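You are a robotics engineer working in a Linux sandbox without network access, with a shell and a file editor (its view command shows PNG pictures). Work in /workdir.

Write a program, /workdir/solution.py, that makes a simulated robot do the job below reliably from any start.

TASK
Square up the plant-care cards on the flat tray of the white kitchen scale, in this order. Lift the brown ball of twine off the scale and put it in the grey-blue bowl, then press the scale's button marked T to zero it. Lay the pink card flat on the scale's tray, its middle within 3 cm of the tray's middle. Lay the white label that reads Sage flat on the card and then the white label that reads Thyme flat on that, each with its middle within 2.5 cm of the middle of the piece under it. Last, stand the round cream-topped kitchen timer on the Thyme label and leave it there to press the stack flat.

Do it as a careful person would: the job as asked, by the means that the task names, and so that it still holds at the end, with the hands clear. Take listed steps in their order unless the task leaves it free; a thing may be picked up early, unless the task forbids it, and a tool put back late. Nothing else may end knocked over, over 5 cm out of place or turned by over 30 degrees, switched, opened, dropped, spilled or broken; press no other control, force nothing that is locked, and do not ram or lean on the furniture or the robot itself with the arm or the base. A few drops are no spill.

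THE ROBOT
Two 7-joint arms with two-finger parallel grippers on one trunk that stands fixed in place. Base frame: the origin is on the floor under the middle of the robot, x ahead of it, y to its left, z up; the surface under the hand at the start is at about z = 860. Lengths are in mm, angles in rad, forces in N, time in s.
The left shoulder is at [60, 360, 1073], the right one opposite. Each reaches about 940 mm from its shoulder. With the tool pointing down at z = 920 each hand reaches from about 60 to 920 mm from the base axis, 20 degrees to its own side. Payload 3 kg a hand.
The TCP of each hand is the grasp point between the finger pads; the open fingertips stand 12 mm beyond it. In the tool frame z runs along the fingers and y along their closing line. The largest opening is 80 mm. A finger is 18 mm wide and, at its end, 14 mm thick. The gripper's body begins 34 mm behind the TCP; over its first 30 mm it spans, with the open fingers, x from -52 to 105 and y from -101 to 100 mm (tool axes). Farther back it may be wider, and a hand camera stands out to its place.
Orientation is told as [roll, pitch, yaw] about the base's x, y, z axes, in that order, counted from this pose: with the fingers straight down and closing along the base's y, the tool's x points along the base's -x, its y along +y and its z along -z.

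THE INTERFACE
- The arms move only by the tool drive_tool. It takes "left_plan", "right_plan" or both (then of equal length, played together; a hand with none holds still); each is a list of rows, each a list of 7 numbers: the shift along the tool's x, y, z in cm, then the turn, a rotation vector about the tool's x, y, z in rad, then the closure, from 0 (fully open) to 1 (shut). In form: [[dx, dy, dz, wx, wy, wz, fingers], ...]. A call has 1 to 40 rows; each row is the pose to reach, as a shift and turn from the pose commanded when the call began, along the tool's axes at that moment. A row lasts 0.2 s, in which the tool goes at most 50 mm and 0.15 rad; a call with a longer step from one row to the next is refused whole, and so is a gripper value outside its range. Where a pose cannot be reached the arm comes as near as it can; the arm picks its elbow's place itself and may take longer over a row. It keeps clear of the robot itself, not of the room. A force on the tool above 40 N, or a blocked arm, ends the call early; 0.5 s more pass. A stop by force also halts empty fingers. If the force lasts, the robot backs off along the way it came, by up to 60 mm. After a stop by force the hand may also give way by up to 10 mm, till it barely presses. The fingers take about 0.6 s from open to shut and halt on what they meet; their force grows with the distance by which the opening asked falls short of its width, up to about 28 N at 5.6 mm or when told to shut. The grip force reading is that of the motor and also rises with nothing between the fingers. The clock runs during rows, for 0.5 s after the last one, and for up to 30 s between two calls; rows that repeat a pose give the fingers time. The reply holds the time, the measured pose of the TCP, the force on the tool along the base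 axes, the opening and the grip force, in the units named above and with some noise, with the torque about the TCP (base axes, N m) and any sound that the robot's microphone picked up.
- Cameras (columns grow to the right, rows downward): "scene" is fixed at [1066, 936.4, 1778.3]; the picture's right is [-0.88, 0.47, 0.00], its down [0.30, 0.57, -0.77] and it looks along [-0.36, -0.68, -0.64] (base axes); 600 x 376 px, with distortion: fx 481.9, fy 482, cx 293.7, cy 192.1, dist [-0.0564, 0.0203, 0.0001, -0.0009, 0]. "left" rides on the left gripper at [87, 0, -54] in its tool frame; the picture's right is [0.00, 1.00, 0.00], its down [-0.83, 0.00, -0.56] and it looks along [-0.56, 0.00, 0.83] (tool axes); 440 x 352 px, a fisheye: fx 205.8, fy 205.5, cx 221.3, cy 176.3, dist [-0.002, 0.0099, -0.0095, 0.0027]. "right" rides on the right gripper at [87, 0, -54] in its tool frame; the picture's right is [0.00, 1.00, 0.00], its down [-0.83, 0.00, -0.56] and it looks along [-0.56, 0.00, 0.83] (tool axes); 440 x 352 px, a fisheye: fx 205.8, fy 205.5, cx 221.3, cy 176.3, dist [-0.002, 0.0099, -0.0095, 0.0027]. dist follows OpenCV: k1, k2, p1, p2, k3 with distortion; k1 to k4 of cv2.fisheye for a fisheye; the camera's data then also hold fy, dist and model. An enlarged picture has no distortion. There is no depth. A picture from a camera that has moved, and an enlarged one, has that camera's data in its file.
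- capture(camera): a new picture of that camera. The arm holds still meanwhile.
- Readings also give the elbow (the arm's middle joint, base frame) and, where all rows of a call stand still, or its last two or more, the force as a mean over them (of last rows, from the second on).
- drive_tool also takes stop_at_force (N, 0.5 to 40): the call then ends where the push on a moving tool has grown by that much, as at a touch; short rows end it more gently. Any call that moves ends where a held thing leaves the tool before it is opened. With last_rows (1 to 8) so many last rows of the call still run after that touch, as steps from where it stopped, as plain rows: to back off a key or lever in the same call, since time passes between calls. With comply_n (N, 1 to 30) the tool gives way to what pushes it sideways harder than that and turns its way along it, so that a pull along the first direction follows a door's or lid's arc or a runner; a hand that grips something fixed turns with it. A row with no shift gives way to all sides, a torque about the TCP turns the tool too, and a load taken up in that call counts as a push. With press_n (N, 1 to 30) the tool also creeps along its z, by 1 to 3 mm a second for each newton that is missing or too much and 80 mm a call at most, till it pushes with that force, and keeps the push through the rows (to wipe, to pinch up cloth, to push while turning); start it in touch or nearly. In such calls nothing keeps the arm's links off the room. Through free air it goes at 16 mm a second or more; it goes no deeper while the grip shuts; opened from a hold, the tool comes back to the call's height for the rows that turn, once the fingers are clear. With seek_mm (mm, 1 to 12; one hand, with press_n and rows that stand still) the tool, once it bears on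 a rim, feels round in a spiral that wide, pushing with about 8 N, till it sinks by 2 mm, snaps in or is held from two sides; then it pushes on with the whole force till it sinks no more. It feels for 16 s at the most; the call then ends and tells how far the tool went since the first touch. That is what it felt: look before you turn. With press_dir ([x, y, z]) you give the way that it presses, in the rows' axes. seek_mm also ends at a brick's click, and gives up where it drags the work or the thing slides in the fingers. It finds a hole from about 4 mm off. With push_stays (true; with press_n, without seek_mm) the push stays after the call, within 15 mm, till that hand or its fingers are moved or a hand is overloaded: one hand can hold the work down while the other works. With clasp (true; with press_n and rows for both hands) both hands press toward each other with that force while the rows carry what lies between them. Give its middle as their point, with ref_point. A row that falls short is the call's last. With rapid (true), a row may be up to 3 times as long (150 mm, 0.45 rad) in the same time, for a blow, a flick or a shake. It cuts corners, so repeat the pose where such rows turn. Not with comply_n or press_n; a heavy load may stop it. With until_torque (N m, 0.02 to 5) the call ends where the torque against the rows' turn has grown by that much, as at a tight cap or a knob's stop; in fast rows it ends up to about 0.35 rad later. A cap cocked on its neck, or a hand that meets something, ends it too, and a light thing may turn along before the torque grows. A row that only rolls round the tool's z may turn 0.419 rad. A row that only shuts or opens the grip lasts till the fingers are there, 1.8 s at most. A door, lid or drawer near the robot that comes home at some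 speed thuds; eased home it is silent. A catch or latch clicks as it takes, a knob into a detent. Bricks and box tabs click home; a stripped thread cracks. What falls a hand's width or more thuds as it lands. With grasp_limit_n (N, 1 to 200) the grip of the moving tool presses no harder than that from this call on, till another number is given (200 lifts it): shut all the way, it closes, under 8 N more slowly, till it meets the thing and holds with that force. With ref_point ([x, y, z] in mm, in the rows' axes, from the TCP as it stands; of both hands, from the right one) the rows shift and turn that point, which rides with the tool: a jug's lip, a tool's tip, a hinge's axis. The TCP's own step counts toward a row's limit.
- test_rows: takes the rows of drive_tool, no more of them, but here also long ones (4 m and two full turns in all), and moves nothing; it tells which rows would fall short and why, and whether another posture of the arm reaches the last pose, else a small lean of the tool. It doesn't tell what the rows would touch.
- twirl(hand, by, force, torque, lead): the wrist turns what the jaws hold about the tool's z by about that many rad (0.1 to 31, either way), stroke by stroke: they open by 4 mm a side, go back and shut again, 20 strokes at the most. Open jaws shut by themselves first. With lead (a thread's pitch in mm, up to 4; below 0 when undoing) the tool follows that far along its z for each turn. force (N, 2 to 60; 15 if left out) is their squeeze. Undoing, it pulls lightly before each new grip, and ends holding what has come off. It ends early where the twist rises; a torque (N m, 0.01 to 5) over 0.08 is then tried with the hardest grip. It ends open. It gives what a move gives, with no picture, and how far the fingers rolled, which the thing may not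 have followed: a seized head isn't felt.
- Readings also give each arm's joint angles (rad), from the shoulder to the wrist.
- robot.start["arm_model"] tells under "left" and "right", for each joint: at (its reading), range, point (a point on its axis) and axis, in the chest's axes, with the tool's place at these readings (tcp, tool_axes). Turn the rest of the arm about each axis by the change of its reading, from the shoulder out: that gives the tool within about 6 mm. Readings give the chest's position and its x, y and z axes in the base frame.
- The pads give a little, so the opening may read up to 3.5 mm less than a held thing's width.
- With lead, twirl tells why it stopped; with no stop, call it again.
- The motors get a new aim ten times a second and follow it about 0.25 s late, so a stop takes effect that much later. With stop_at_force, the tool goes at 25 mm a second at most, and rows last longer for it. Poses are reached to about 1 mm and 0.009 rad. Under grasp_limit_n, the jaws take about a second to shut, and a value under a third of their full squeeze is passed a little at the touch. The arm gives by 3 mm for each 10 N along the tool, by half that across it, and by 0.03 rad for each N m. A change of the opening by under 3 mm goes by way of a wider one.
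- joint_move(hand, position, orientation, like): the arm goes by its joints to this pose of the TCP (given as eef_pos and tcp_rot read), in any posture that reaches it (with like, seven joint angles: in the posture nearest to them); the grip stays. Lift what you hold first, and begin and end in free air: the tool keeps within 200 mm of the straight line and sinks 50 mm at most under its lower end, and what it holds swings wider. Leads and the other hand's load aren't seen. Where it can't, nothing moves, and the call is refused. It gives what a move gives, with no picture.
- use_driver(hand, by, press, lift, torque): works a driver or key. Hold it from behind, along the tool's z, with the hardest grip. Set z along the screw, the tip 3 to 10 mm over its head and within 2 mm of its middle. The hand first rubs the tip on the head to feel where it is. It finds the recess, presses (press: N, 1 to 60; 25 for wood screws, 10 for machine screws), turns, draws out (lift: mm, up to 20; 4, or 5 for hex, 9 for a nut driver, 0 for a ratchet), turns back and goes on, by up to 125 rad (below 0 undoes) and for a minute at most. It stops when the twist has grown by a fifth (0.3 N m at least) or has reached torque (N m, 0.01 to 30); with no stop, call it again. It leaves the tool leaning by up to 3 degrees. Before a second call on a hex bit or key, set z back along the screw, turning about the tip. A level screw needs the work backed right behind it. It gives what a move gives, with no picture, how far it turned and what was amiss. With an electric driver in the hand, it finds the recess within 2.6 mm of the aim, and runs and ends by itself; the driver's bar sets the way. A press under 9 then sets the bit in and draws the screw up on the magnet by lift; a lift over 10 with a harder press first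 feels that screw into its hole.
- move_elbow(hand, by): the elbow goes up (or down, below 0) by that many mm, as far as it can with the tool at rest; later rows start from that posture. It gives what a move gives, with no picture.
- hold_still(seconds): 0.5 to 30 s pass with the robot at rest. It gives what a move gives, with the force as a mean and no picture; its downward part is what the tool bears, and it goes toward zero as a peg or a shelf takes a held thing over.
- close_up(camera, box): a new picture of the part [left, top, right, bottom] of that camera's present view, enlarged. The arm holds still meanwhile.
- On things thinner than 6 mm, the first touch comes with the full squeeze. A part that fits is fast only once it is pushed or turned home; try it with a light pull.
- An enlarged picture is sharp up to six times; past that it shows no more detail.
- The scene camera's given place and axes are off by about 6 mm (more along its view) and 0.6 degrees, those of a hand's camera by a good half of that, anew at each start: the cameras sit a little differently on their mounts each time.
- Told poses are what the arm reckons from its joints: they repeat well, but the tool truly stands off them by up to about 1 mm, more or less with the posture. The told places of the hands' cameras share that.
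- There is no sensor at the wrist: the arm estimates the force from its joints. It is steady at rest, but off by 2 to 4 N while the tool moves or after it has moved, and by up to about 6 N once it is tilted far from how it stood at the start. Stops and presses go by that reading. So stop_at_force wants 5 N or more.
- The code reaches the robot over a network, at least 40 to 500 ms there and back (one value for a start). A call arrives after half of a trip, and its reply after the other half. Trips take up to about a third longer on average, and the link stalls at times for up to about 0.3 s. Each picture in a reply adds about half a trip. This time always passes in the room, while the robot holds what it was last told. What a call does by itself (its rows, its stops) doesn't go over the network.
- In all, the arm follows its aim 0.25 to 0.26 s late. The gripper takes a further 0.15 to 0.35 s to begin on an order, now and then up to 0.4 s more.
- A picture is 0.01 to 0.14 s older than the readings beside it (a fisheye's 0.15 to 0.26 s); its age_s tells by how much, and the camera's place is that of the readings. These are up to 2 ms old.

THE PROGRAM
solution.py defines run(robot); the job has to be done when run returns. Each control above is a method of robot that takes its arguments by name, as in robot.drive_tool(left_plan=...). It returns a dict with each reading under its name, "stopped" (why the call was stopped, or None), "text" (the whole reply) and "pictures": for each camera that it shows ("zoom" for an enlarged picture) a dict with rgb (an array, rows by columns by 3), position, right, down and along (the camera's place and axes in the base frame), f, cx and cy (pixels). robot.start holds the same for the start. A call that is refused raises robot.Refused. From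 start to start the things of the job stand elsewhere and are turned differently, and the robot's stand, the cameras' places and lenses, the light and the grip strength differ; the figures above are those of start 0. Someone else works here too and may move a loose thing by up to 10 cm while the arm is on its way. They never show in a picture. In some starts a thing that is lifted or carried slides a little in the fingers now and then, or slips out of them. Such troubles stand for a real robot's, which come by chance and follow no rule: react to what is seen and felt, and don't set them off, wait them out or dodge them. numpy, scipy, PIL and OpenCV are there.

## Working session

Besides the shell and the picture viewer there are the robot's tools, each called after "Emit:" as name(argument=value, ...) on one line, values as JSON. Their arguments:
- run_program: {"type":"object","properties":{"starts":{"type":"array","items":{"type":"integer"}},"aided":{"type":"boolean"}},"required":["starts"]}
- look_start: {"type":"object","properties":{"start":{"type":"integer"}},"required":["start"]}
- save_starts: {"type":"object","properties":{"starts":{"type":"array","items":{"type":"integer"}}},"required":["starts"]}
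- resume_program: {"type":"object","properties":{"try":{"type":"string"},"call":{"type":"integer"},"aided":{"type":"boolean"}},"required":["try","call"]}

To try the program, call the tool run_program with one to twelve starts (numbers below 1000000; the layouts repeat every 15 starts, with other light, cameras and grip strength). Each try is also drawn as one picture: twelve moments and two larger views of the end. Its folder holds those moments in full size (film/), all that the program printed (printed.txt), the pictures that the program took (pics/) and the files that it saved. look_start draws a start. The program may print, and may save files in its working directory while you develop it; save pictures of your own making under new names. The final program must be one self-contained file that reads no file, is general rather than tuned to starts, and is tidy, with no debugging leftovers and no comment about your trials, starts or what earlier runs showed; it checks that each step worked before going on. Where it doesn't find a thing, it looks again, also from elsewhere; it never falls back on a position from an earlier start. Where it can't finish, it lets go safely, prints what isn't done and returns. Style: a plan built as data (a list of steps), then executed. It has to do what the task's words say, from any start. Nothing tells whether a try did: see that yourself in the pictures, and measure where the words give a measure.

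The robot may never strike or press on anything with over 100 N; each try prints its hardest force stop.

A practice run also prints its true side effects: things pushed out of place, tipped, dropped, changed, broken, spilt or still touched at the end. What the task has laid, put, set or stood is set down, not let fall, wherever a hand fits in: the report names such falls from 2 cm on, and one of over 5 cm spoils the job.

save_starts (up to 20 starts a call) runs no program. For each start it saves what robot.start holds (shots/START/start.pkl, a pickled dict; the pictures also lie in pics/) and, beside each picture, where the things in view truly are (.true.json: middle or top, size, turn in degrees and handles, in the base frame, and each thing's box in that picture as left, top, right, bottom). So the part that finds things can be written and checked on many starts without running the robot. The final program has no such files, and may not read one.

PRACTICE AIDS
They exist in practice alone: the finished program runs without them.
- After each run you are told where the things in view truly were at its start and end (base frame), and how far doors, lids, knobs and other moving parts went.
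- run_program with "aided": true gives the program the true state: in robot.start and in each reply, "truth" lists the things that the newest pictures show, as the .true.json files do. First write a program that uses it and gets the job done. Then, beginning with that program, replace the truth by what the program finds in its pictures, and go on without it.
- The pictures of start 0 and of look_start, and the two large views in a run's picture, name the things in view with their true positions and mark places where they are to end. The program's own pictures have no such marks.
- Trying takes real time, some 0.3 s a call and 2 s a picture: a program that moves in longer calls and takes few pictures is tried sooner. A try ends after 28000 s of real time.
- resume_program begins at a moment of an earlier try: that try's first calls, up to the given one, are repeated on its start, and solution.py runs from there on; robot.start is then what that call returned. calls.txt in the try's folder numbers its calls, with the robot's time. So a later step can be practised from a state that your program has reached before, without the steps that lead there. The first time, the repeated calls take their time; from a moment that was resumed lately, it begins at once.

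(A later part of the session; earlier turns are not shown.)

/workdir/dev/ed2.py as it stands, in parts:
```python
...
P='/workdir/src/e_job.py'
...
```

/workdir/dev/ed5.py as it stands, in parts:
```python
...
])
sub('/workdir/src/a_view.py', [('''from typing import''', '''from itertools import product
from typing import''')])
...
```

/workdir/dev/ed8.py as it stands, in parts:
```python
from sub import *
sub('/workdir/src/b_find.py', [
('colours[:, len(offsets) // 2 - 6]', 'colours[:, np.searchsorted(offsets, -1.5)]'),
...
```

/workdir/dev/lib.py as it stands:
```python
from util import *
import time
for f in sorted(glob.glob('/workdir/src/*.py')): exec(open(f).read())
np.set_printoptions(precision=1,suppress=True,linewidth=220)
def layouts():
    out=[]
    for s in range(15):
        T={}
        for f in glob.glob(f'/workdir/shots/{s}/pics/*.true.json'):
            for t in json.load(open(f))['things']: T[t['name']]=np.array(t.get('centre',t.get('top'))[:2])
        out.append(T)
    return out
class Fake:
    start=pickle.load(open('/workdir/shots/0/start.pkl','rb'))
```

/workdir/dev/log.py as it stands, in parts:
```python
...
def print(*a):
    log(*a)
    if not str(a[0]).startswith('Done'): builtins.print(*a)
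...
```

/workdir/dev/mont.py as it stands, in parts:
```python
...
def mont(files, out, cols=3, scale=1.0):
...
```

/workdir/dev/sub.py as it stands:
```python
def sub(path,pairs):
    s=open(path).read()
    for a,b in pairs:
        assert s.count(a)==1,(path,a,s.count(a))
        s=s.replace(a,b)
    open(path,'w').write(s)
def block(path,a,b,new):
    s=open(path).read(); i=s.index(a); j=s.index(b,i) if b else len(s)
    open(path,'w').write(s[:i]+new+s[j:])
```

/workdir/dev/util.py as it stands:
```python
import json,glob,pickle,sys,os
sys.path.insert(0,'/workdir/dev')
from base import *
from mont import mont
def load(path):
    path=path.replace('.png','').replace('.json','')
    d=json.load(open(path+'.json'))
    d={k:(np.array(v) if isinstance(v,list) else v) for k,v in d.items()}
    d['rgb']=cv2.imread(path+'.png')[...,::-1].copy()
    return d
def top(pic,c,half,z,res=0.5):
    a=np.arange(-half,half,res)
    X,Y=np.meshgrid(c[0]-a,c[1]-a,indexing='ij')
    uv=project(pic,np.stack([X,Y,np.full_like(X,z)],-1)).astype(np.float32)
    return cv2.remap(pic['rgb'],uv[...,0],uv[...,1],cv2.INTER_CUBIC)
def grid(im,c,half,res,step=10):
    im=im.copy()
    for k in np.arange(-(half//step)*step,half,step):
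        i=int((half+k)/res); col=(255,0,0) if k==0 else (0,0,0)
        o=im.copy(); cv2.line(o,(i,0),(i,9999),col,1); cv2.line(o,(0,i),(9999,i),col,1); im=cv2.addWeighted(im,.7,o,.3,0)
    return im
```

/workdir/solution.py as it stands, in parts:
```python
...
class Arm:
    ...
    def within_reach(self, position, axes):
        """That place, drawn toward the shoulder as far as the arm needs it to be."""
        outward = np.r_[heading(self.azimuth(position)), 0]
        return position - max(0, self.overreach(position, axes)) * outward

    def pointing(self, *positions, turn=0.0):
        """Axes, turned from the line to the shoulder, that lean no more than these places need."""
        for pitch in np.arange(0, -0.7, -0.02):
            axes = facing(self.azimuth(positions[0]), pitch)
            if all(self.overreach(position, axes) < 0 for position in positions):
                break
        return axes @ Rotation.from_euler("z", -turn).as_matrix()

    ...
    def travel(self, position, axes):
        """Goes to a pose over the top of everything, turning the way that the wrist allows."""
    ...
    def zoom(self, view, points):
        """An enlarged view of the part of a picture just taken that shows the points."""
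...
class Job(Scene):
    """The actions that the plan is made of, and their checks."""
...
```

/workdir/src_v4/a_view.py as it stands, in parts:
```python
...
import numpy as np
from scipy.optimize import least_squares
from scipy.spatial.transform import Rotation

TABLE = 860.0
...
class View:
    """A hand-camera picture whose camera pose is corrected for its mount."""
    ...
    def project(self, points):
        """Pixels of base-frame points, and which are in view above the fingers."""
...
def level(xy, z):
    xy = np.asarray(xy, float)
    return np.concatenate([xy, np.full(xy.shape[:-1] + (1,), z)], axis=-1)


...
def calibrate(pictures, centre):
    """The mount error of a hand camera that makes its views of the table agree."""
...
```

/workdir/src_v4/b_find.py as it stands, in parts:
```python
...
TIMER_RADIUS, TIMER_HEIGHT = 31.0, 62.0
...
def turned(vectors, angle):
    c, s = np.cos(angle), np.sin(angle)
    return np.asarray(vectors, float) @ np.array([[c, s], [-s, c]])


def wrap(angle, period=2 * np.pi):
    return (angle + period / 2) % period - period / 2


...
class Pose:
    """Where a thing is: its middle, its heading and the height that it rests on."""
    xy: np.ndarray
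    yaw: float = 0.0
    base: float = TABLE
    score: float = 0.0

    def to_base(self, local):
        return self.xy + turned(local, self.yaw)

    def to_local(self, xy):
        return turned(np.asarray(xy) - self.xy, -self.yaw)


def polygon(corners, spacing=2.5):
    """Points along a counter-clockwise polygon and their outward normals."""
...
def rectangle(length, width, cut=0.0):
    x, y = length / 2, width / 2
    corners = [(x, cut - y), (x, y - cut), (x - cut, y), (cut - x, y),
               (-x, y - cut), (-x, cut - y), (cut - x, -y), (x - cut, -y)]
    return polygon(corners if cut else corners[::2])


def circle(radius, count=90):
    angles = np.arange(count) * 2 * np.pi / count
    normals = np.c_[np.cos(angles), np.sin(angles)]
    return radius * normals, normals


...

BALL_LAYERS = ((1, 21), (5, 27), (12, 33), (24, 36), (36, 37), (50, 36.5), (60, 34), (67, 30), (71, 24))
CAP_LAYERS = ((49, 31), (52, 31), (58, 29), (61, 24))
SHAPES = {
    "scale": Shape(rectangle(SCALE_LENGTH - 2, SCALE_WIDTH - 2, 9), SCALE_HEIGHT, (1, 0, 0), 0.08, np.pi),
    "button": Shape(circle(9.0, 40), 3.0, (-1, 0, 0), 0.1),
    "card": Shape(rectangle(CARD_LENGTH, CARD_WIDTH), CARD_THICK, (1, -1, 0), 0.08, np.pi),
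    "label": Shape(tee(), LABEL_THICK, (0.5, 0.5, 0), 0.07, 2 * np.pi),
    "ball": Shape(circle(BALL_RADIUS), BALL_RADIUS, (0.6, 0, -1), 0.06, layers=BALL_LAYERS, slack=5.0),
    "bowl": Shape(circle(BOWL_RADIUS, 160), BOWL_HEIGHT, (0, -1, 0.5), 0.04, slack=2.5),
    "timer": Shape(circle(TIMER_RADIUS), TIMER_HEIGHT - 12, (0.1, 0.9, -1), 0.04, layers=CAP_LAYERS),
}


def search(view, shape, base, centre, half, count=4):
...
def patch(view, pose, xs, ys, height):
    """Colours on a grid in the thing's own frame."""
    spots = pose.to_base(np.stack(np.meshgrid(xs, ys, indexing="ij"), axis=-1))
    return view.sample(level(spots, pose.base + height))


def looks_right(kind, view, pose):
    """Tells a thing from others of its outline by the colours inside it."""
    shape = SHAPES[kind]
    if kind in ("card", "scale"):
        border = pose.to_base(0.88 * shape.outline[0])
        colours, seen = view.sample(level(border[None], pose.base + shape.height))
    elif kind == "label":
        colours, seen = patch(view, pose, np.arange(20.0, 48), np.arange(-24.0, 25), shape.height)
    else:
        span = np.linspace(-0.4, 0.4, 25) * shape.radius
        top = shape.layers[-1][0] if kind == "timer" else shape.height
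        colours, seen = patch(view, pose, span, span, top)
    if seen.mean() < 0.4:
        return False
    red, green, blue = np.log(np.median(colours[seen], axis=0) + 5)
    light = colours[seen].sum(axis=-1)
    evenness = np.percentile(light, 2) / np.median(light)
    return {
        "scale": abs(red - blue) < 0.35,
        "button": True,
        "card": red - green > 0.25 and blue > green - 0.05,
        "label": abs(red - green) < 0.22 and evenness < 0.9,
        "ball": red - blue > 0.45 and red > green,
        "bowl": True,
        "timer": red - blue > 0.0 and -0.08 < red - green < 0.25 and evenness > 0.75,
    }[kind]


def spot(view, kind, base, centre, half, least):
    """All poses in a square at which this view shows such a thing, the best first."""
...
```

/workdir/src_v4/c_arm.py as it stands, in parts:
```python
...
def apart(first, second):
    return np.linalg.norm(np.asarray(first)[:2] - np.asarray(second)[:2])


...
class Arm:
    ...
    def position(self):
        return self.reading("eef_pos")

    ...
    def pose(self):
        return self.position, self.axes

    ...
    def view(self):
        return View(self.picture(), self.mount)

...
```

View /workdir/dev/m109.png

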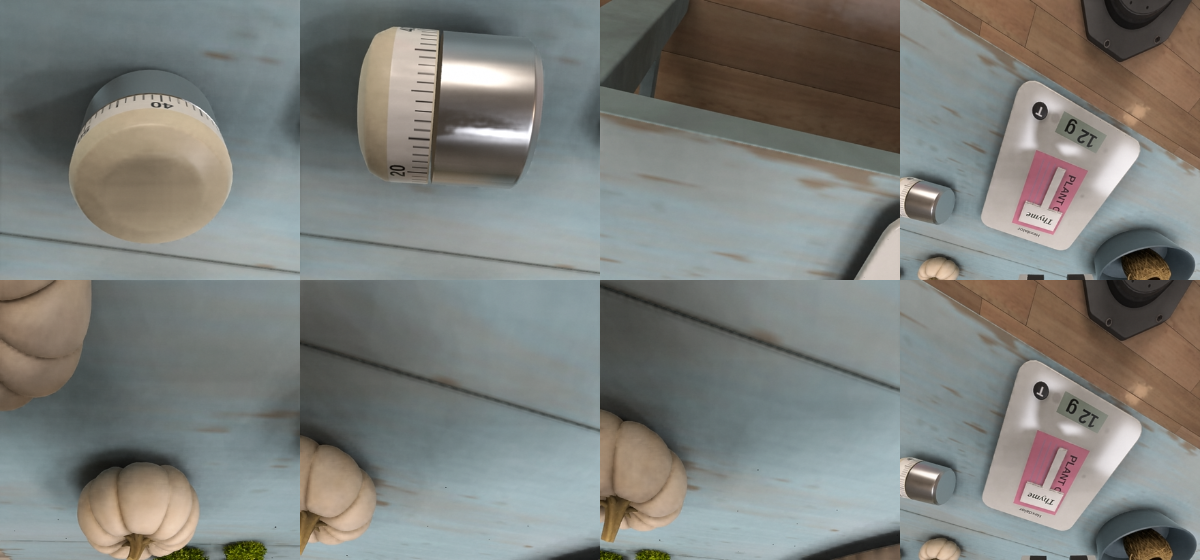

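```bash
cd /workdir/dev && grep -l "tilt 89\|tilt 90" ../runs/019*/log.txt; ls ../runs/019_start45/pics | head -8; python3 - <<'E'
import json,glob,pickle
st=pickle.load(open('/workdir/shots/0/start.pkl','rb'))
print(st['arm_model']['right']['range'])
for f in sorted(glob.glob('/workdir/shots/0/pics/*scene*.true.json')):
    for t in json.load(open(f))['things']:
        if 'timer' in t['name'] or 'dial' in t['name']: print(t)
E
for s in 45 46 47 49 50 51 53 57; do echo $s $(grep -A3 "DROP timer" ../runs/019_start$s/log.txt | tr '\n' ' ' | cut -c1-260); done
```

```text
../runs/019_start45/log.txt
../runs/019_start50/log.txt
../runs/019_start53/log.txt
000_left.json
000_left.png
000_right.json
000_right.png
000_scene.json
000_scene.png
003_left.json
003_left.png
[[-2.86234, 2.86234], [-1.72788, 1.72788], [-2.86234, 2.86234], [0.10472, 3.03687], [-2.86234, 2.86234], [-0.57596, 3.12414], [-3.64774, 2.07694]]
{'name': 'kitchen timer', 'centre': [809.0, -301.0, 877.0], 'size': [62.0, 62.0, 34.0], 'yaw': 170.0, 'tilt': 0, 'foot_top_z': [860.0, 894.0], 'box': [168, 154, 190, 170]}
{'name': 'dial', 'centre': [809.0, -301.0, 908.0], 'moves': 'turns', 'axis': [0.0, 0.0, -1.0], 'pivot': [809.0, -301.0, 899.0], 'now': 0.0, 'shut_open': [0.0, 355.0], 'box': [167, 144, 188, 161]}
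45 DROP timer at [ 749.5 -146.2 957.3] gap now 0.0 TRUTH kitchen timer [730.0, -199.0, 891.0] tilt 89 yaw 172.0 While trying to stand the timer on the Thyme label: the timer slipped out of the fingers inspect timer lead (807.7,-300.4) yaw 0.0 base 860 s 0
46 DROP timer at [ 772.1 -149.5 950.1] gap now 0.0 TRUTH kitchen timer [773.0, -146.0, 877.0] tilt 0 yaw -126.0 While trying to stand the timer on the Thyme label: the timer slipped out of the fingers inspect timer lead (807.6,-242.4) yaw 0.0 base 860 s 0
47 DROP timer at [ 717.3 -146. 931.7] gap now 0.0 TRUTH kitchen timer [718.0, -146.0, 877.0] tilt 0 yaw 173.0 While trying to stand the timer on the Thyme label: the timer slipped out of the fingers inspect timer lead (717.4,-145.8) yaw 0.0 base 860 s 1.
49
50 DROP timer at [ 688. -159.2 957.3] gap now 0.0 TRUTH kitchen timer [677.0, -220.0, 891.0] tilt 90 yaw -180.0 While trying to stand the timer on the Thyme label: the timer slipped out of the fingers inspect timer lead (709.1,-265.8) yaw 0.0 base 860 s
51 DROP timer at [ 708.3 -198.8 939.3] gap now 0.0 TRUTH kitchen timer [707.0, -197.0, 877.0] tilt 0 yaw 46.0 While trying to stand the timer on the Thyme label: the timer slipped out of the fingers inspect timer lead (742.0,-309.8) yaw 0.0 base 860 s 1.0
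53 DROP timer at [ 771.5 -170.3 957.3] gap now 0.0 TRUTH kitchen timer [785.0, -231.0, 891.0] tilt 90 yaw 21.0 While trying to stand the timer on the Thyme label: the timer slipped out of the fingers inspect timer lead (772.9,-209.4) yaw 0.0 base 860 s 1.
57 DROP timer at [ 833.7 -111.1 957.3] gap now 0.0 TRUTH kitchen timer [833.0, -170.0, 877.0] tilt 0 yaw 128.0 While trying to stand the timer on the Thyme label: the timer slipped out of the fingers inspect timer lead (872.1,-171.1) yaw 0.0 base 860 s 1.
```

```bash
cd /workdir && python3 - <<'E'
import sys; sys.path.insert(0,'dev')
from sub import sub
sub('src/a_view.py',[('from scipy.optimize import least_squares\n','from scipy.optimize import least_squares\nfrom scipy.spatial import ConvexHull\n')])
sub('src/b_find.py',[
('''    score: float = 0.0

    def to_base''','''    score: float = 0.0
    fallen: bool = False

    def to_base'''),
('''BALL_LAYERS = ((1''','''class FallenShape(Shape):
    """A round thing on its side: the layers lie along x, and the outline is their hull."""

    def rim(self, pose, view):
        ring = circle(1.0, 24)[0]
        solid = np.concatenate([level(radius * ring, along) for along, radius in self.layers])
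        above = view.position[2] - pose.base - self.height
        rays = pose.to_base(solid[:, [2, 0]]) - view.position[:2]
        cast = rays * above / (above - solid[:, 1:2]) + view.position[:2] - pose.xy
        return polygon(cast[ConvexHull(cast).vertices])


BALL_LAYERS = ((1'''),
('''(58, 29), (61, 24))
''','''(58, 29), (61, 24))
DIAL_LAYERS = ((4, 31), (21, 31), (27, 29), (30, 24))
'''),
('''0.04, layers=CAP_LAYERS),
''','''0.04, layers=CAP_LAYERS),
    "fallen timer": FallenShape(rectangle(TIMER_HEIGHT, 2 * TIMER_RADIUS), TIMER_RADIUS, (1, 0, -0.6), 0.06,
                                2 * np.pi, DIAL_LAYERS),
'''),
('''        "bowl": True,
''','''        "bowl": True,
        "fallen timer": True,
''')])
E
cd dev; cat > l2.py <<'E'
from lib import *
import os
from multiprocessing import Pool
TR={'029_start127':(779,-210),'019_start45':(730,-199),'019_start50':(677,-220),'019_start53':(785,-231)}
D=[]
for r,base in TR.items():
    d='/workdir/runs/'+r
    rights=[f for f in sorted(glob.glob(d+'/pics/*_right.png')) if not f.endswith('000_right.png')]
    m=calibrate([load(f) for f in rights[:6]],(680,-240))
    first=236 if '029' in r else int(os.path.basename(sorted(glob.glob(d+'/pics/*_scene.png'))[-1])[:3])
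    for f in sorted(glob.glob(d+'/pics/*.png')):
        n=int(os.path.basename(f)[:3])
        if n<first or 'scene' in f or 'left' in f: continue
        if 'zoom' in f and not os.path.exists(f'{d}/pics/{n-1:03d}_right.png'): continue
        v=View(load(f),m); c=np.array(base)+[0,-14]
        if v.project(level(c+circle(33)[0],TABLE+31))[1].all(): D.append((r,f,m,c))
pickle.dump(D,open('fallen.pkl','wb')); print(len(D),[(r[-3:],os.path.basename(f)[:5]) for r,f,_,_ in D])
E
python3 l2.py
```

```text
64 [('127', '236_r'), ('127', '237_z'), ('127', '257_r'), ('127', '259_r'), ('127', '261_r'), ('127', '266_r'), ('127', '268_r'), ('127', '270_r'), ('127', '297_r'), ('127', '300_r'), ('127', '302_r'), ('127', '306_r'), ('127', '308_r'), ('127', '310_r'), ('127', '323_r'), ('t45', '112_r'), ('t45', '116_r'), ('t45', '117_z'), ('t45', '119_r'), ('t45', '145_r'), ('t45', '148_r'), ('t45', '150_r'), ('t45', '154_r'), ('t45', '159_r'), ('t45', '160_z'), ('t45', '166_r'), ('t45', '167_z'), ('t45', '195_r'), ('t45', '197_r'), ('t45', '199_r'), ('t45', '203_r'), ('t45', '206_r'), ('t45', '208_r'), ('t45', '209_z'), ('t45', '218_r'), ('t50', '157_r'), ('t50', '186_r'), ('t50', '188_r'), ('t50', '193_r'), ('t50', '195_r'), ('t50', '199_r'), ('t50', '234_r'), ('t50', '236_r'), ('t50', '238_r'), ('t50', '241_r'), ('t50', '243_r'), ('t50', '247_r'), ('t50', '263_r'), ('t53', '129_r'), ('t53', '132_r'), ('t53', '133_z'), ('t53', '136_r'), ('t53', '162_r'), ('t53', '164_r'), ('t53', '166_r'), ('t53', '171_r'), ('t53', '173_r'), ('t53', '175_r'), ('t53', '210_r'), ('t53', '212_r'), ('t53', '215_r'), ('t53', '219_r'), ('t53', '221_r'), ('t53', '223_r')]
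```

```bash
cd /workdir/dev; cat > l3.py <<'E'
from lib import *
import os
D=pickle.load(open('fallen.pkl','rb')); sh=SHAPES['fallen timer']
if len(sys.argv)>1: sh=SHAPES['fallen timer']=replace(sh,tone=eval(sys.argv[1]))
ims=[]; t0=time.time()
for r,f,m,c in D:
    if not ('zoom' in f or os.path.basename(f)[:3] in ('257','259','261','266','270','148','150','186','188','193','162','164','166')): continue
    v=View(load(f),m); ps=spot(v,'fallen timer',TABLE,c,20,0.2)
    print(r[-3:],os.path.basename(f)[:5],[(tuple((p.xy-c).round(0).tolist()),round(np.degrees(wrap(p.yaw))),round(float(p.score),2)) for p in ps[:3]])
    im=np.ascontiguousarray(v.rgb[...,::-1]).astype(np.uint8)
    px=v.project(level(c+circle(55)[0],TABLE+31))[0]; lo=px.min(0); s=200/(px.max(0)-lo).max()
    im=cv2.warpAffine(im,np.array([[s,0,-s*lo[0]],[0,s,-s*lo[1]]]),(200,200))
    if ps:
        p=ps[0]
        for q in v.project(level(p.xy+sh.rim(p,v)[0],TABLE+sh.height))[0]: cv2.circle(im,tuple(((q-lo)*s).round().astype(int)),1,(0,0,255),-1)
    ims.append(im)
print(time.time()-t0,len(ims))
mont(ims[:21],'m109.png',7,1)
E
python3 l3.py
```

```text
127 237_z [((1.0, 2.0), -84, 0.99), ((-6.0, 1.0), -83, 0.61), ((3.0, 7.0), -175, 0.57)]
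127 257_r [((-1.0, 2.0), -81, 0.79), ((-22.0, -2.0), 0, 0.52)]
127 259_r [((0.0, 2.0), -81, 0.81), ((14.0, -1.0), -154, 0.59), ((-6.0, -26.0), 54, 0.5)]
127 261_r [((1.0, 1.0), -83, 0.95)]
127 266_r [((-1.0, 2.0), -81, 0.85)]
127 270_r [((-17.0, -12.0), 3, 0.66), ((-4.0, 3.0), -68, 0.64), ((7.0, -3.0), -144, 0.36)]
t45 117_z [((-2.0, 2.0), -98, 0.88), ((-19.0, 2.0), -83, 0.48), ((-12.0, 12.0), 7, 0.32)]
t45 148_r [((-5.0, 2.0), -92, 0.79), ((-9.0, -23.0), 70, 0.58), ((2.0, -5.0), -134, 0.49)]
t45 150_r [((-3.0, 1.0), -99, 0.83), ((-12.0, -23.0), 56, 0.4), ((-10.0, -5.0), 14, 0.4)]
t45 160_z [((12.0, 17.0), -97, 0.49), ((-4.0, -4.0), 81, 0.48), ((-1.0, 17.0), -101, 0.37)]
t45 166_r [((-3.0, 1.0), -99, 0.99), ((5.0, 17.0), -155, 0.29)]
t45 167_z [((-2.0, 2.0), -99, 0.82), ((-10.0, -20.0), 61, 0.35)]
t45 209_z [((1.0, 25.0), -100, 0.57), ((-4.0, -4.0), 82, 0.53), ((-6.0, -15.0), 80, 0.43)]
t50 186_r [((0.0, -0.0), -90, 0.82), ((-22.0, 13.0), -23, 0.38)]
t50 188_r [((-1.0, -0.0), -88, 0.73), ((-20.0, 17.0), -1, 0.44), ((-8.0, -16.0), 34, 0.42)]
t50 193_r [((-0.0, -0.0), -89, 0.91), ((4.0, 2.0), 171, 0.52), ((-23.0, 15.0), -22, 0.41)]
t53 133_z [((5.0, 3.0), -66, 0.6), ((8.0, -4.0), -70, 0.51)]
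t53 162_r [((4.0, 1.0), -66, 0.7), ((-17.0, -8.0), 26, 0.51), ((11.0, 6.0), -148, 0.5)]
t53 164_r [((5.0, 1.0), -72, 0.74), ((17.0, -26.0), 116, 0.61)]
t53 166_r [((10.0, 2.0), -160, 0.57), ((6.0, -1.0), -67, 0.54), ((-19.0, -8.0), 16, 0.52)]
3.7343287467956543 20
```

View /workdir/dev/m109.png

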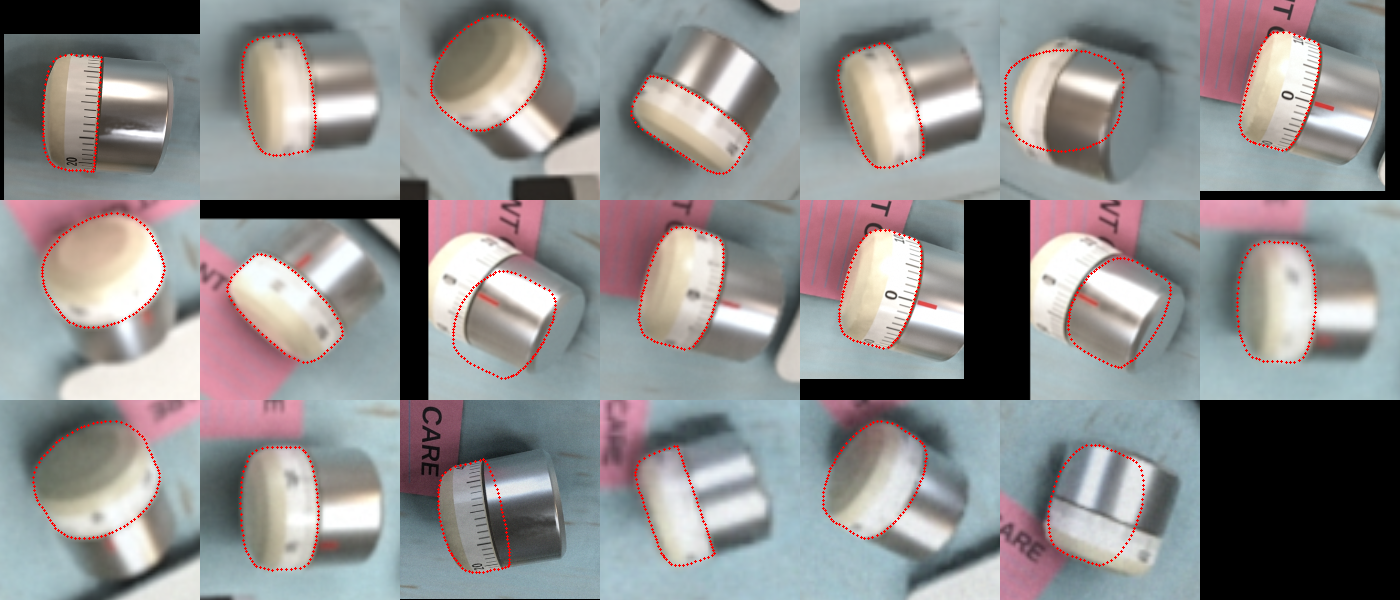

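```bash
cd /workdir && python3 - <<'E'
import sys; sys.path.insert(0,'dev')
from sub import sub, block
block('src/b_find.py','class FallenShape(Shape):','BALL_LAYERS = ((1','''class FallenShape(Shape):
    """The top part of a round thing on its side; the layers lie along x, the first at its seam."""

    def rim(self, pose, view):
        eye = np.r_[pose.to_local(view.position[:2]), view.position[2] - pose.base - self.height]

        def cast(rings):
            across, up = turned(rings[:, :2], np.arctan2(eye[2], eye[1])).T
            scale = eye[2] / (eye[2] - up[:, None])
            return turned(eye[:2] + scale * (np.c_[rings[:, 2], across] - eye[:2]), pose.yaw)

        rings = np.concatenate([level(circle(radius, 24)[0], along) for along, radius in self.layers])
        hull = ConvexHull(cast(rings)).vertices
        rings[:24, 0] = np.abs(rings[:24, 0])  # Only the seam's near half shows.
        return polygon(cast(rings)[hull])


''')
E
cd dev; python3 l3.py
cat > e8.py <<'E'

def run(robot):
    robot.start.setdefault('arm_model',ARM)
    job=Job(robot); arm=job.arms['right']
    for turn in (0,-.8,-1.6,0.8,1.6,2.4,3.1,3.55):
        for off in ((0,0),) if turn else ((0,0),(15,15),(-15,-10)):
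            lead=Pose(np.array(CENTRE,float)+off)
            position=level(lead.xy,TABLE+135); axes=arm.pointing(position,turn=turn)
            arm.travel(arm.within_reach(position,axes),axes); view=arm.view()
            around=lead.xy+circle(66)[0]
            arm.zoom(view,np.r_[level(around,TABLE),level(around,TABLE+31)])
E
python3 - <<'E'
import pickle,json
st=pickle.load(open('/workdir/shots/0/start.pkl','rb'))
import numpy as np
open('/workdir/dev/armmodel.py','w').write('\nARM='+json.dumps(st['arm_model'],default=lambda a:a.tolist())+'\n')
E
cd ..; cp solution.py dev/final_v4.py; cat src/*.py dev/armmodel.py > solution.py; echo "CENTRE=(780,-222)" >> solution.py; cat dev/e8.py >> solution.py
```

```text
127 237_z [((1.0, 2.0), -83, 0.99)]
127 257_r [((-1.0, 2.0), -82, 0.75), ((9.0, 5.0), -152, 0.43)]
127 259_r [((-1.0, 2.0), -77, 0.82), ((12.0, -4.0), -164, 0.45)]
127 261_r [((1.0, 1.0), -83, 0.95)]
127 266_r [((-1.0, 2.0), -81, 0.86)]
127 270_r [((-1.0, 3.0), -82, 0.87), ((10.0, -6.0), -158, 0.58), ((13.0, -10.0), -173, 0.54)]
t45 117_z [((-2.0, 1.0), -100, 0.91), ((-19.0, 2.0), -83, 0.52)]
t45 148_r [((-5.0, 2.0), -94, 0.79), ((3.0, -4.0), -135, 0.41)]
t45 150_r [((-3.0, 1.0), -99, 0.86), ((20.0, 1.0), -168, 0.38), ((19.0, 13.0), 104, 0.32)]
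t45 160_z [((-4.0, -4.0), 81, 0.48), ((-6.0, -14.0), 80, 0.37), ((16.0, 17.0), -118, 0.3)]
t45 166_r [((-3.0, 1.0), -99, 0.99), ((4.0, 17.0), -152, 0.27)]
t45 167_z [((-2.0, 2.0), -98, 0.85), ((15.0, -1.0), -172, 0.39)]
t45 209_z [((-4.0, -4.0), 82, 0.51), ((-6.0, -15.0), 79, 0.39), ((16.0, 15.0), -121, 0.3)]
t50 186_r [((-0.0, -0.0), -90, 0.82), ((14.0, 7.0), -140, 0.39)]
t50 188_r [((-1.0, -0.0), -89, 0.75), ((12.0, 1.0), -137, 0.51), ((-17.0, 17.0), -2, 0.47)]
t50 193_r [((-0.0, -0.0), -89, 0.93), ((4.0, -5.0), 172, 0.42), ((19.0, 16.0), -126, 0.25)]
t53 133_z [((6.0, 1.0), -69, 0.87)]
t53 162_r [((4.0, 1.0), -67, 0.73), ((11.0, 5.0), -150, 0.56)]
t53 164_r [((4.0, 1.0), -66, 0.79), ((9.0, 4.0), -93, 0.43)]
t53 166_r [((5.0, 2.0), -65, 0.77), ((10.0, 1.0), -161, 0.58)]
3.537508487701416 20
```

Emit:
resume_program(try="029_start127", call=199)

```text
start 127: the program crashed; ended at 452 s after 0 calls; force stops 0; side effects: timer tipped; picture: runs/030_start127/film.png
truly, at the start (base frame, mm): ball of twine middle [710.0, -60.0, 913.0], turned -90.0 degrees; soaking bowl middle [764.0, 165.0, 890.0], turned 148.0 degrees; kitchen scale tare button middle [604.0, -115.0, 879.0], slid to -0.0 (shut 0.0, open 2.0); index card middle [673.0, -292.0, 861.0], turned 0.0 degrees; kitchen scale pan top [708.0, -60.0, 878.0], turned -90.0 degrees; sage plant label middle [616.0, 239.0, 861.0], turned 0.0 degrees; thyme plant label middle [699.0, 457.0, 861.0], turned 0.0 degrees; kitchen timer middle [802.0, -217.0, 877.0], turned 34.0 degrees; kitchen scale middle [690.0, -60.0, 869.0], turned -90.0 degrees; dial middle [802.0, -217.0, 908.0], turned to 0.0 degrees (shut 0.0, open 355.0)
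truly, at the end (base frame, mm): ball of twine middle [754.0, 168.0, 899.0], turned -73.0 degrees; soaking bowl middle [764.0, 165.0, 890.0], turned 148.0 degrees; kitchen scale tare button middle [604.0, -115.0, 879.0], slid to -0.0 (shut 0.0, open 2.0); index card middle [706.0, -60.0, 879.0], turned 4.0 degrees; kitchen scale pan top [708.0, -60.0, 878.0], turned -90.0 degrees; sage plant label middle [705.0, -58.0, 880.0], turned -86.0 degrees; thyme plant label middle [707.0, -58.0, 882.0], turned -86.0 degrees; kitchen timer middle [779.0, -210.0, 891.0], turned 6.0 degrees; dial middle [782.0, -241.0, 891.0], turned to 0.0 degrees (shut 0.0, open 355.0); mini pumpkin middle [960.0, -190.0, 893.0], turned -27.0 degrees; mini pumpkin middle [911.0, -360.0, 893.0], turned -166.0 degrees; kitchen scale middle [690.0, -60.0, 869.0], turned -90.0 degrees; mini pumpkin middle [1030.0, -309.0, 892.0], turned -125.0 degrees; moss clump middle [1140.0, -191.0, 870.0]; moss clump middle [1163.0, -256.0, 874.0]; moss clump middle [1192.0, -177.0, 872.0]
truly, parts that move: kitchen scale tare button slides from 0 (shut) to 2 (open) mm: -0 at the start, -0 to 2 on the way, -0 at the end; dial turns from 0 (shut) to 355 (open) degrees: 0 at the start, 0 to 0 on the way, 0 at the end; wire vine sprig turns from 0 (shut) to 80 (open) degrees: 0 at the start, 0 to 0 on the way, 0 at the end; wire vine sprig turns from 0 (shut) to 80 (open) degrees: 0 at the start, 0 to 0 on the way, 0 at the end; wire vine sprig turns from 0 (shut) to 80 (open) degrees: 0 at the start, 0 to 0 on the way, 0 at the end; wire vine sprig turns from 0 (shut) to 80 (open) degrees: 0 at the start, 0 to 0 on the way, 0 at the end; wire vine sprig turns from 0 (shut) to 80 (open) degrees: 0 at the start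, 0 to 0 on the way, 0 at the end; wire vine sprig turns from 0 (shut) to 80 (open) degrees: 0 at the start, 0 to 0 on the way, 0 at the end
module>
          ~~~~~~~~~~~~~~^^^^^^^^^^^^^^^
  File "<frozen runpy>", line 294, in run_path
  File "<frozen runpy>", line 98, in _run_module_code
  File "<frozen runpy>", line 88, in _run_code
  File "solution.py", line 1222, in <module>
    ARM={"left": {"at": [0.12392, -0.32027, 0.15586, 2.178, 0.05079, 1.28072, 0.25691], "range": [[-2.86234, 2.86234], [-1.72788, 1.72788], [-2.86234, 2.86234], [0.10472, 3.03687], [-2.86234, 2.86234], [-0.57596, 3.12414], [-3.64774, 2.07694]], "point": [[60.0, 360.0, 0.0], [60.0, 360.0, 0.0], [-38.7, 372.3, 299.9], [36.5, 350.0, 325.6], [414.0, 246.3, 294.7], [414.0, 246.3, 294.7], [499.1, 223.9, 187.6]], "axis": [[0.0, 0.0, -1.0], [0.1237, 0.9923, 0.0], [0.3124, -0.0389, -0.9492], [0.2684, 0.9621, 0.0489], [-0.9266, 0.244, 0.2862], [0.2547, 0.967, 0.0002], [0.0001, -0.0002, 1.0]], "slides": [false, false, false, false, false, false, false], "tcp": [499.1, 223.9, 87.6], "tool_axes": [[-1.0, 0.0005, 0.0001], [0.0005, 1.0, 0.0002], [-0.0001, 0.0002, -1.0]]}, "right": {"at": [0.19635, 0.02321, 0.08343, 1.84551, -0.00244, 1.27304, 0.28047], "range": [[-2.86234, 2.86234], [-1.72788, 1.72788], [-2.86234, 2.86234], [0.10472, 3.03687], [-2.86234, 2.86234], [-0.57596, 3.12414], [-3.64774, 2.07694]], "point": [[60.0, -360.0, 0.0], [60.0, -360.0, 0.0], [67.2, -358.6, 315.9], [146.4, -335.8, 314.0], [522.5, -227.7, 280.2], [522.5, -227.7, 280.2], [607.1, -203.4, 173.2]], "axis": [[0.0, 0.0, 1.0], [-0.195, 0.9808, 0.0], [0.0227, 0.0045, 0.9997], [-0.2761, 0.9611, 0.0019], [0.9187, 0.2644, -0.2934], [-0.2767, 0.9609, -0.0004], [0.0, -0.0004, -1.0]], "slides": [false, false, false, false, false, false, false],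 "tcp": [607.1, -203.5, 73.2], "tool_axes": [[-1.0, 0.0001, 0.0], [0.0001, 1.0, -0.0004], [0.0, -0.0004, -1.0]]}}
                                                                                                                                                                                                                                                                                                                                                                                                                                                                                                                                                                                                                         ^^^^^
NameError: name 'false' is not defined. Did you mean: 'False'?
```

```bash
cd /workdir && echo "ARM={h:{'point':[0,[60.,s*360.,0.]]} for h,s in (('left',1),('right',-1))}" > dev/armmodel.py; cat src/*.py dev/armmodel.py > solution.py; echo "CENTRE=(780,-222)" >> solution.py; cat dev/e8.py >> solution.py; (cd /tmp; python3 -c "import runpy; runpy.run_path('/workdir/solution.py')")
```

```text
(no output)
```

Emit:
resume_program(try="029_start127", call=199)

```text
start 127: the program ran to its end; ended at 487 s after 30 calls; force stops 0; side effects: timer tipped; picture: runs/031_start127/film.png
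truly, at the start (base frame, mm): ball of twine middle [710.0, -60.0, 913.0], turned -90.0 degrees; soaking bowl middle [764.0, 165.0, 890.0], turned 148.0 degrees; kitchen scale tare button middle [604.0, -115.0, 879.0], slid to -0.0 (shut 0.0, open 2.0); index card middle [673.0, -292.0, 861.0], turned 0.0 degrees; kitchen scale pan top [708.0, -60.0, 878.0], turned -90.0 degrees; sage plant label middle [616.0, 239.0, 861.0], turned 0.0 degrees; thyme plant label middle [699.0, 457.0, 861.0], turned 0.0 degrees; kitchen timer middle [802.0, -217.0, 877.0], turned 34.0 degrees; kitchen scale middle [690.0, -60.0, 869.0], turned -90.0 degrees; dial middle [802.0, -217.0, 908.0], turned to 0.0 degrees (shut 0.0, open 355.0)
truly, at the end (base frame, mm): ball of twine middle [754.0, 168.0, 899.0], turned -73.0 degrees; soaking bowl middle [764.0, 165.0, 890.0], turned 148.0 degrees; kitchen scale tare button middle [604.0, -115.0, 879.0], slid to -0.0 (shut 0.0, open 2.0); index card middle [706.0, -60.0, 879.0], turned 4.0 degrees; kitchen scale pan top [708.0, -60.0, 878.0], turned -90.0 degrees; sage plant label middle [705.0, -58.0, 880.0], turned -86.0 degrees; thyme plant label middle [707.0, -58.0, 882.0], turned -86.0 degrees; kitchen timer middle [779.0, -210.0, 891.0], turned 6.0 degrees; dial middle [782.0, -241.0, 891.0], turned to 0.0 degrees (shut 0.0, open 355.0); mini pumpkin middle [960.0, -190.0, 893.0], turned -27.0 degrees; mini pumpkin middle [911.0, -360.0, 893.0], turned -166.0 degrees; kitchen scale middle [690.0, -60.0, 869.0], turned -90.0 degrees; mini pumpkin middle [1030.0, -309.0, 892.0], turned -125.0 degrees; moss clump middle [1140.0, -191.0, 870.0]; moss clump middle [1163.0, -256.0, 874.0]; moss clump middle [1192.0, -177.0, 872.0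]
truly, parts that move: kitchen scale tare button slides from 0 (shut) to 2 (open) mm: -0 at the start, -0 to -0 on the way, -0 at the end; dial turns from 0 (shut) to 355 (open) degrees: 0 at the start, 0 to 0 on the way, 0 at the end
```

```bash
cd /workdir/dev; cat > l4.py <<'E'
from lib import *
import os
D=pickle.load(open('fallen.pkl','rb')); sh=SHAPES['fallen timer']; m=D[0][2]; c=np.array([780.5,-224])
ims=[]
def bands(v,p):
    out=[]
    for xs,h in ((np.arange(20.,26),61),(np.arange(10.,16),62),(np.arange(-20.,-4),62)):
        col,seen=patch(v,p,xs,np.arange(-10.,11),h); r,g,b=np.log(np.median(col.reshape(-1,3),axis=0)+5); out.append((round(float(r-b),2),round(float(r-g),2),round(float(g),2)))
    return out
for f in sorted(glob.glob('/workdir/runs/031_start127/pics/*zoom.png'))[-10:]:
    v=View(load(f),m); ps=spot(v,'fallen timer',TABLE,c,20,0.2); up=spot(v,'timer',TABLE,c,35,0.2)
    print(os.path.basename(f)[:5],[(tuple((p.xy-c).round(0).tolist()),round(np.degrees(wrap(p.yaw))),round(float(p.score),2)) for p in ps[:2]],'UP',[round(float(p.score),2) for p in up[:1]],bands(v,ps[0]))
    im=np.ascontiguousarray(v.rgb[...,::-1]).astype(np.uint8)
    px=v.project(level(c+circle(55)[0],TABLE+31))[0]; lo=px.min(0); s=200/(px.max(0)-lo).max()
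    im=cv2.warpAffine(im,np.array([[s,0,-s*lo[0]],[0,s,-s*lo[1]]]),(200,200))
    if ps:
        p=ps[0]
        for q in v.project(level(p.xy+sh.rim(p,v)[0],TABLE+sh.height))[0]: cv2.circle(im,tuple(((q-lo)*s).round().astype(int)),1,(0,0,255),-1)
    ims.append(im)
mont(ims[:21],'m109.png',5,1)
for r,f,m,c in D:
    if os.path.basename(f)[:3] in ('117','167','133','148','150','186','188','193','164','166'):
        v=View(load(f),m); ps=spot(v,'fallen timer',TABLE,c,20,0.2); up=spot(v,'timer',TABLE,c,35,0.2); print(r[-3:],os.path.basename(f)[:5],'UP',[round(float(p.score),2) for p in up[:1]],bands(v,ps[0]))
E
python3 l4.py
```

```text
240_z [((-0.0, 2.0), -83, 1.0)] UP [] [(0.31, 0.11, 4.79), (0.14, 0.08, 4.91), (0.17, 0.08, 4.35)]
243_z [((-0.0, 2.0), -83, 0.97)] UP [] [(0.32, 0.12, 4.67), (0.15, 0.08, 4.78), (0.2, 0.09, 4.32)]
246_z [((-0.0, 2.0), -84, 0.97)] UP [] [(0.3, 0.11, 4.95), (0.11, 0.06, 5.15), (0.16, 0.07, 4.51)]
249_z [((-1.0, 2.0), -82, 0.96), ((15.0, -4.0), -175, 0.57)] UP [0.32] [(0.27, 0.1, 4.96), (0.11, 0.06, 5.11), (0.18, 0.08, 4.45)]
252_z [((-0.0, 1.0), -84, 0.93), ((-7.0, -0.0), -54, 0.42)] UP [0.36] [(0.16, 0.05, 4.84), (0.12, 0.06, 4.96), (0.18, 0.08, 4.25)]
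255_z [((-1.0, 2.0), -84, 0.99), ((2.0, -2.0), 177, 0.44)] UP [] [(0.29, 0.1, 4.94), (0.1, 0.06, 5.08), (-0.02, 0.01, 5.2)]
259_z [((-2.0, 3.0), -83, 0.99), ((4.0, 7.0), -102, 0.52)] UP [] [(0.29, 0.1, 4.92), (0.12, 0.06, 5.18), (0.09, 0.03, 5.52)]
262_z [((-1.0, 1.0), -83, 1.0)] UP [] [(0.29, 0.11, 4.92), (0.1, 0.05, 5.11), (0.12, 0.08, 4.88)]
265_z [((-1.0, 1.0), -85, 0.96), ((-14.0, -0.0), -88, 0.51)] UP [] [(0.3, 0.11, 4.79), (0.15, 0.08, 4.87), (0.13, 0.07, 4.46)]
268_z [((-0.0, 2.0), -86, 0.95)] UP [] [(0.28, 0.1, 4.93), (0.11, 0.06, 5.07), (0.13, 0.08, 4.38)]
t45 117_z UP [] [(0.23, 0.07, 5.21), (0.08, 0.04, 5.3), (0.05, 0.03, 5.01)]
t45 148_r UP [0.7] [(0.08, 0.0, 5.55), (0.01, 0.0, 5.56), (0.02, 0.03, 5.12)]
t45 150_r UP [] [(0.16, 0.04, 5.45), (-0.0, -0.01, 5.53), (-0.0, 0.01, 5.38)]
t45 166_r UP [] [(0.23, 0.07, 5.15), (0.07, 0.04, 5.22), (0.04, 0.02, 4.84)]
t45 167_z UP [] [(0.22, 0.08, 5.3), (0.07, 0.03, 5.41), (0.04, 0.02, 5.04)]
t50 186_r UP [] [(0.12, 0.02, 5.42), (0.0, -0.01, 5.51), (-0.02, -0.02, 5.34)]
t50 188_r UP [] [(0.12, 0.02, 5.42), (0.0, -0.01, 5.52), (0.04, 0.01, 5.51)]
t50 193_r UP [] [(0.15, 0.03, 5.25), (0.03, 0.0, 5.47), (-0.02, -0.01, 5.44)]
t53 133_z UP [] [(0.15, 0.02, 4.82), (0.0, -0.01, 5.04), (-0.03, -0.03, 4.31)]
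t53 164_r UP [] [(0.08, 0.01, 5.41), (-0.02, -0.01, 5.47), (-0.03, -0.01, 5.39)]
t53 166_r UP [] [(0.1, 0.01, 5.33), (-0.01, -0.02, 5.41), (-0.04, -0.02, 5.36)]
```

View /workdir/dev/m109.png

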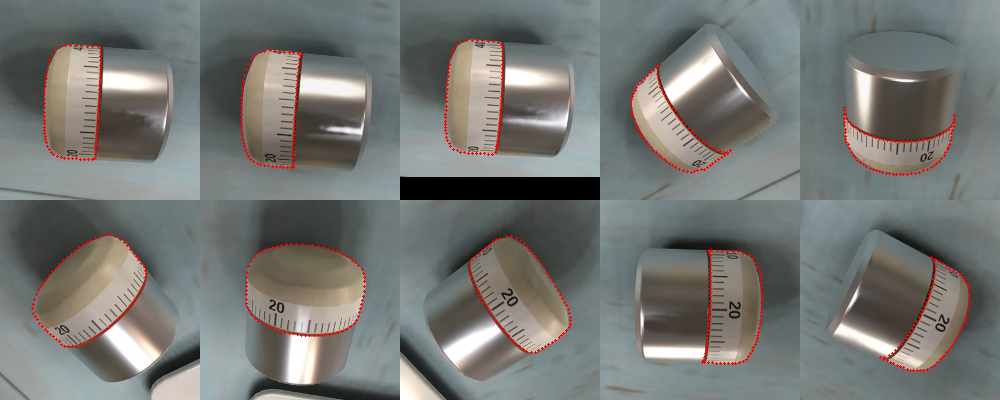

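```bash
cd /workdir && python3 - <<'E'
import sys; sys.path.insert(0,'dev')
from sub import sub, block
sub('src/b_find.py',[
('''    score: float = 0.0
    fallen: bool = False
''','''    score: float = 0.0
    fallen: bool = False
'''),
('''    else:
        span = np''','''    elif kind == "fallen timer":
        colours, seen = patch(view, pose, np.arange(20.0, 26), np.arange(-10.0, 11), TIMER_HEIGHT - 1)
    else:
        span = np'''),
('''        "fallen timer": True,
''',''),
('''and evenness > 0.75,
''','''and evenness > 0.75,
        "fallen timer": red - blue > 0.0 and -0.08 < red - green < 0.2,
''')])
E
cd dev; cat > l5.py <<'E'
from lib import *
import os
from multiprocessing import Pool
L=layouts()
def one(d):
    s=int(d.split('start')[-1]); T=L[s%15]['kitchen timer']
    rights=[f for f in sorted(glob.glob(d+'/pics/*_right.png')) if not f.endswith('000_right.png')]
    m=calibrate([load(f) for f in rights[:6]],(680,-240)); out=[]; t0=time.process_time()
    for f in rights[:6:2]:
        out+=[('w',round(float(p.score),2),p.xy.round().tolist(),round(apart(p.xy,T))) for p in spot(View(load(f),m),'fallen timer',TABLE,(720,-220),330,0.55)]
    t=time.process_time()-t0
    for f in sorted(glob.glob(d+'/pics/*_zoom.png')):
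        n=int(os.path.basename(f)[:3])
        if not os.path.exists(f'{d}/pics/{n-1:03d}_right.png'): continue
        v=View(load(f),m)
        if v.project(level(T+circle(33)[0],TABLE+50))[1].all() and v.focal[0]>600:
            out+=[('z',round(float(p.score),2),round(apart(p.xy,T))) for p in spot(v,'fallen timer',TABLE,T,25,0.45)[:1]]
    return s,round(t),out
ds=[d for d in sorted(glob.glob('/workdir/runs/02[89]*')) if '127' not in d]
with Pool(2) as P:
    for r in P.imap(one,ds): print(*r,flush=True)
E
time python3 l5.py
```

```text
112 11 [('w', 0.59, [959.0, -188.0], 160)]
113 11 [('w', 0.68, [799.0, -201.0], 27)]
114 10 [('z', 0.45, 13), ('z', 0.47, 4)]
115 10 [('w', 0.67, [965.0, -197.0], 164), ('z', 0.51, 1)]
116 11 [('w', 0.58, [960.0, -203.0], 130)]
117 10 [('w', 0.63, [1019.0, -140.0], 151)]
118 9 [('w', 0.61, [792.0, -335.0], 25), ('w', 0.58, [959.0, -242.0], 212), ('w', 0.57, [783.0, -346.0], 22), ('w', 0.59, [730.0, -87.0], 246), ('z', 0.48, 12)]
119 9 [('w', 0.6, [778.0, -380.0], 25)]
120 10 [('w', 0.61, [833.0, -308.0], 25), ('w', 0.7, [831.0, -311.0], 25), ('w', 0.58, [965.0, -193.0], 189), ('w', 0.56, [728.0, -38.0], 275), ('z', 0.52, 2)]
121 10 [('w', 0.56, [831.0, -244.0], 23), ('w', 0.65, [961.0, -141.0], 184), ('w', 0.61, [827.0, -248.0], 20), ('z', 0.53, 2)]
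122 10 [('w', 0.65, [735.0, -133.0], 21), ('w', 0.65, [960.0, -136.0], 243), ('w', 0.6, [732.0, -134.0], 18), ('z', 0.46, 28), ('z', 0.49, 28)]
123 10 []
124 10 [('w', 0.67, [780.0, -242.0], 22), ('w', 0.61, [779.0, -258.0], 25), ('w', 0.58, [959.0, -242.0], 201), ('z', 0.47, 1)]
125 10 [('w', 0.58, [733.0, -266.0], 24), ('w', 0.6, [908.0, -188.0], 214), ('w', 0.59, [733.0, -275.0], 25)]
126 9 [('w', 0.61, [678.0, -34.0], 284), ('w', 0.58, [770.0, -316.0], 28), ('w', 0.57, [756.0, -324.0], 20), ('w', 0.56, [911.0, -187.0], 209), ('z', 0.49, 1), ('z', 0.46, 11)]
128 9 [('w', 0.7, [793.0, -200.0], 23), ('w', 0.58, [1011.0, -185.0], 240), ('z', 0.47, 3)]
129 9 [('w', 0.58, [765.0, -380.0], 25), ('w', 0.62, [913.0, -240.0], 217), ('w', 0.55, [912.0, -271.0], 198)]
130 9 [('w', 0.57, [830.0, -242.0], 25), ('w', 0.62, [825.0, -251.0], 23)]
131 9 [('w', 0.61, [963.0, -192.0], 135), ('z', 0.46, 2)]
132 9 [('w', 0.72, [898.0, -165.0], 26)]
133 9 [('w', 0.65, [791.0, -335.0], 25), ('w', 0.59, [962.0, -240.0], 215), ('z', 0.46, 11)]
134 9 [('w', 0.61, [672.0, -96.0], 288), ('w', 0.58, [912.0, -240.0], 205), ('z', 0.49, 28)]
135 9 [('w', 0.57, [834.0, -309.0], 27), ('z', 0.45, 11)]
real	2m5.701s
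user	3m59.762s
sys	0m0.846s
```

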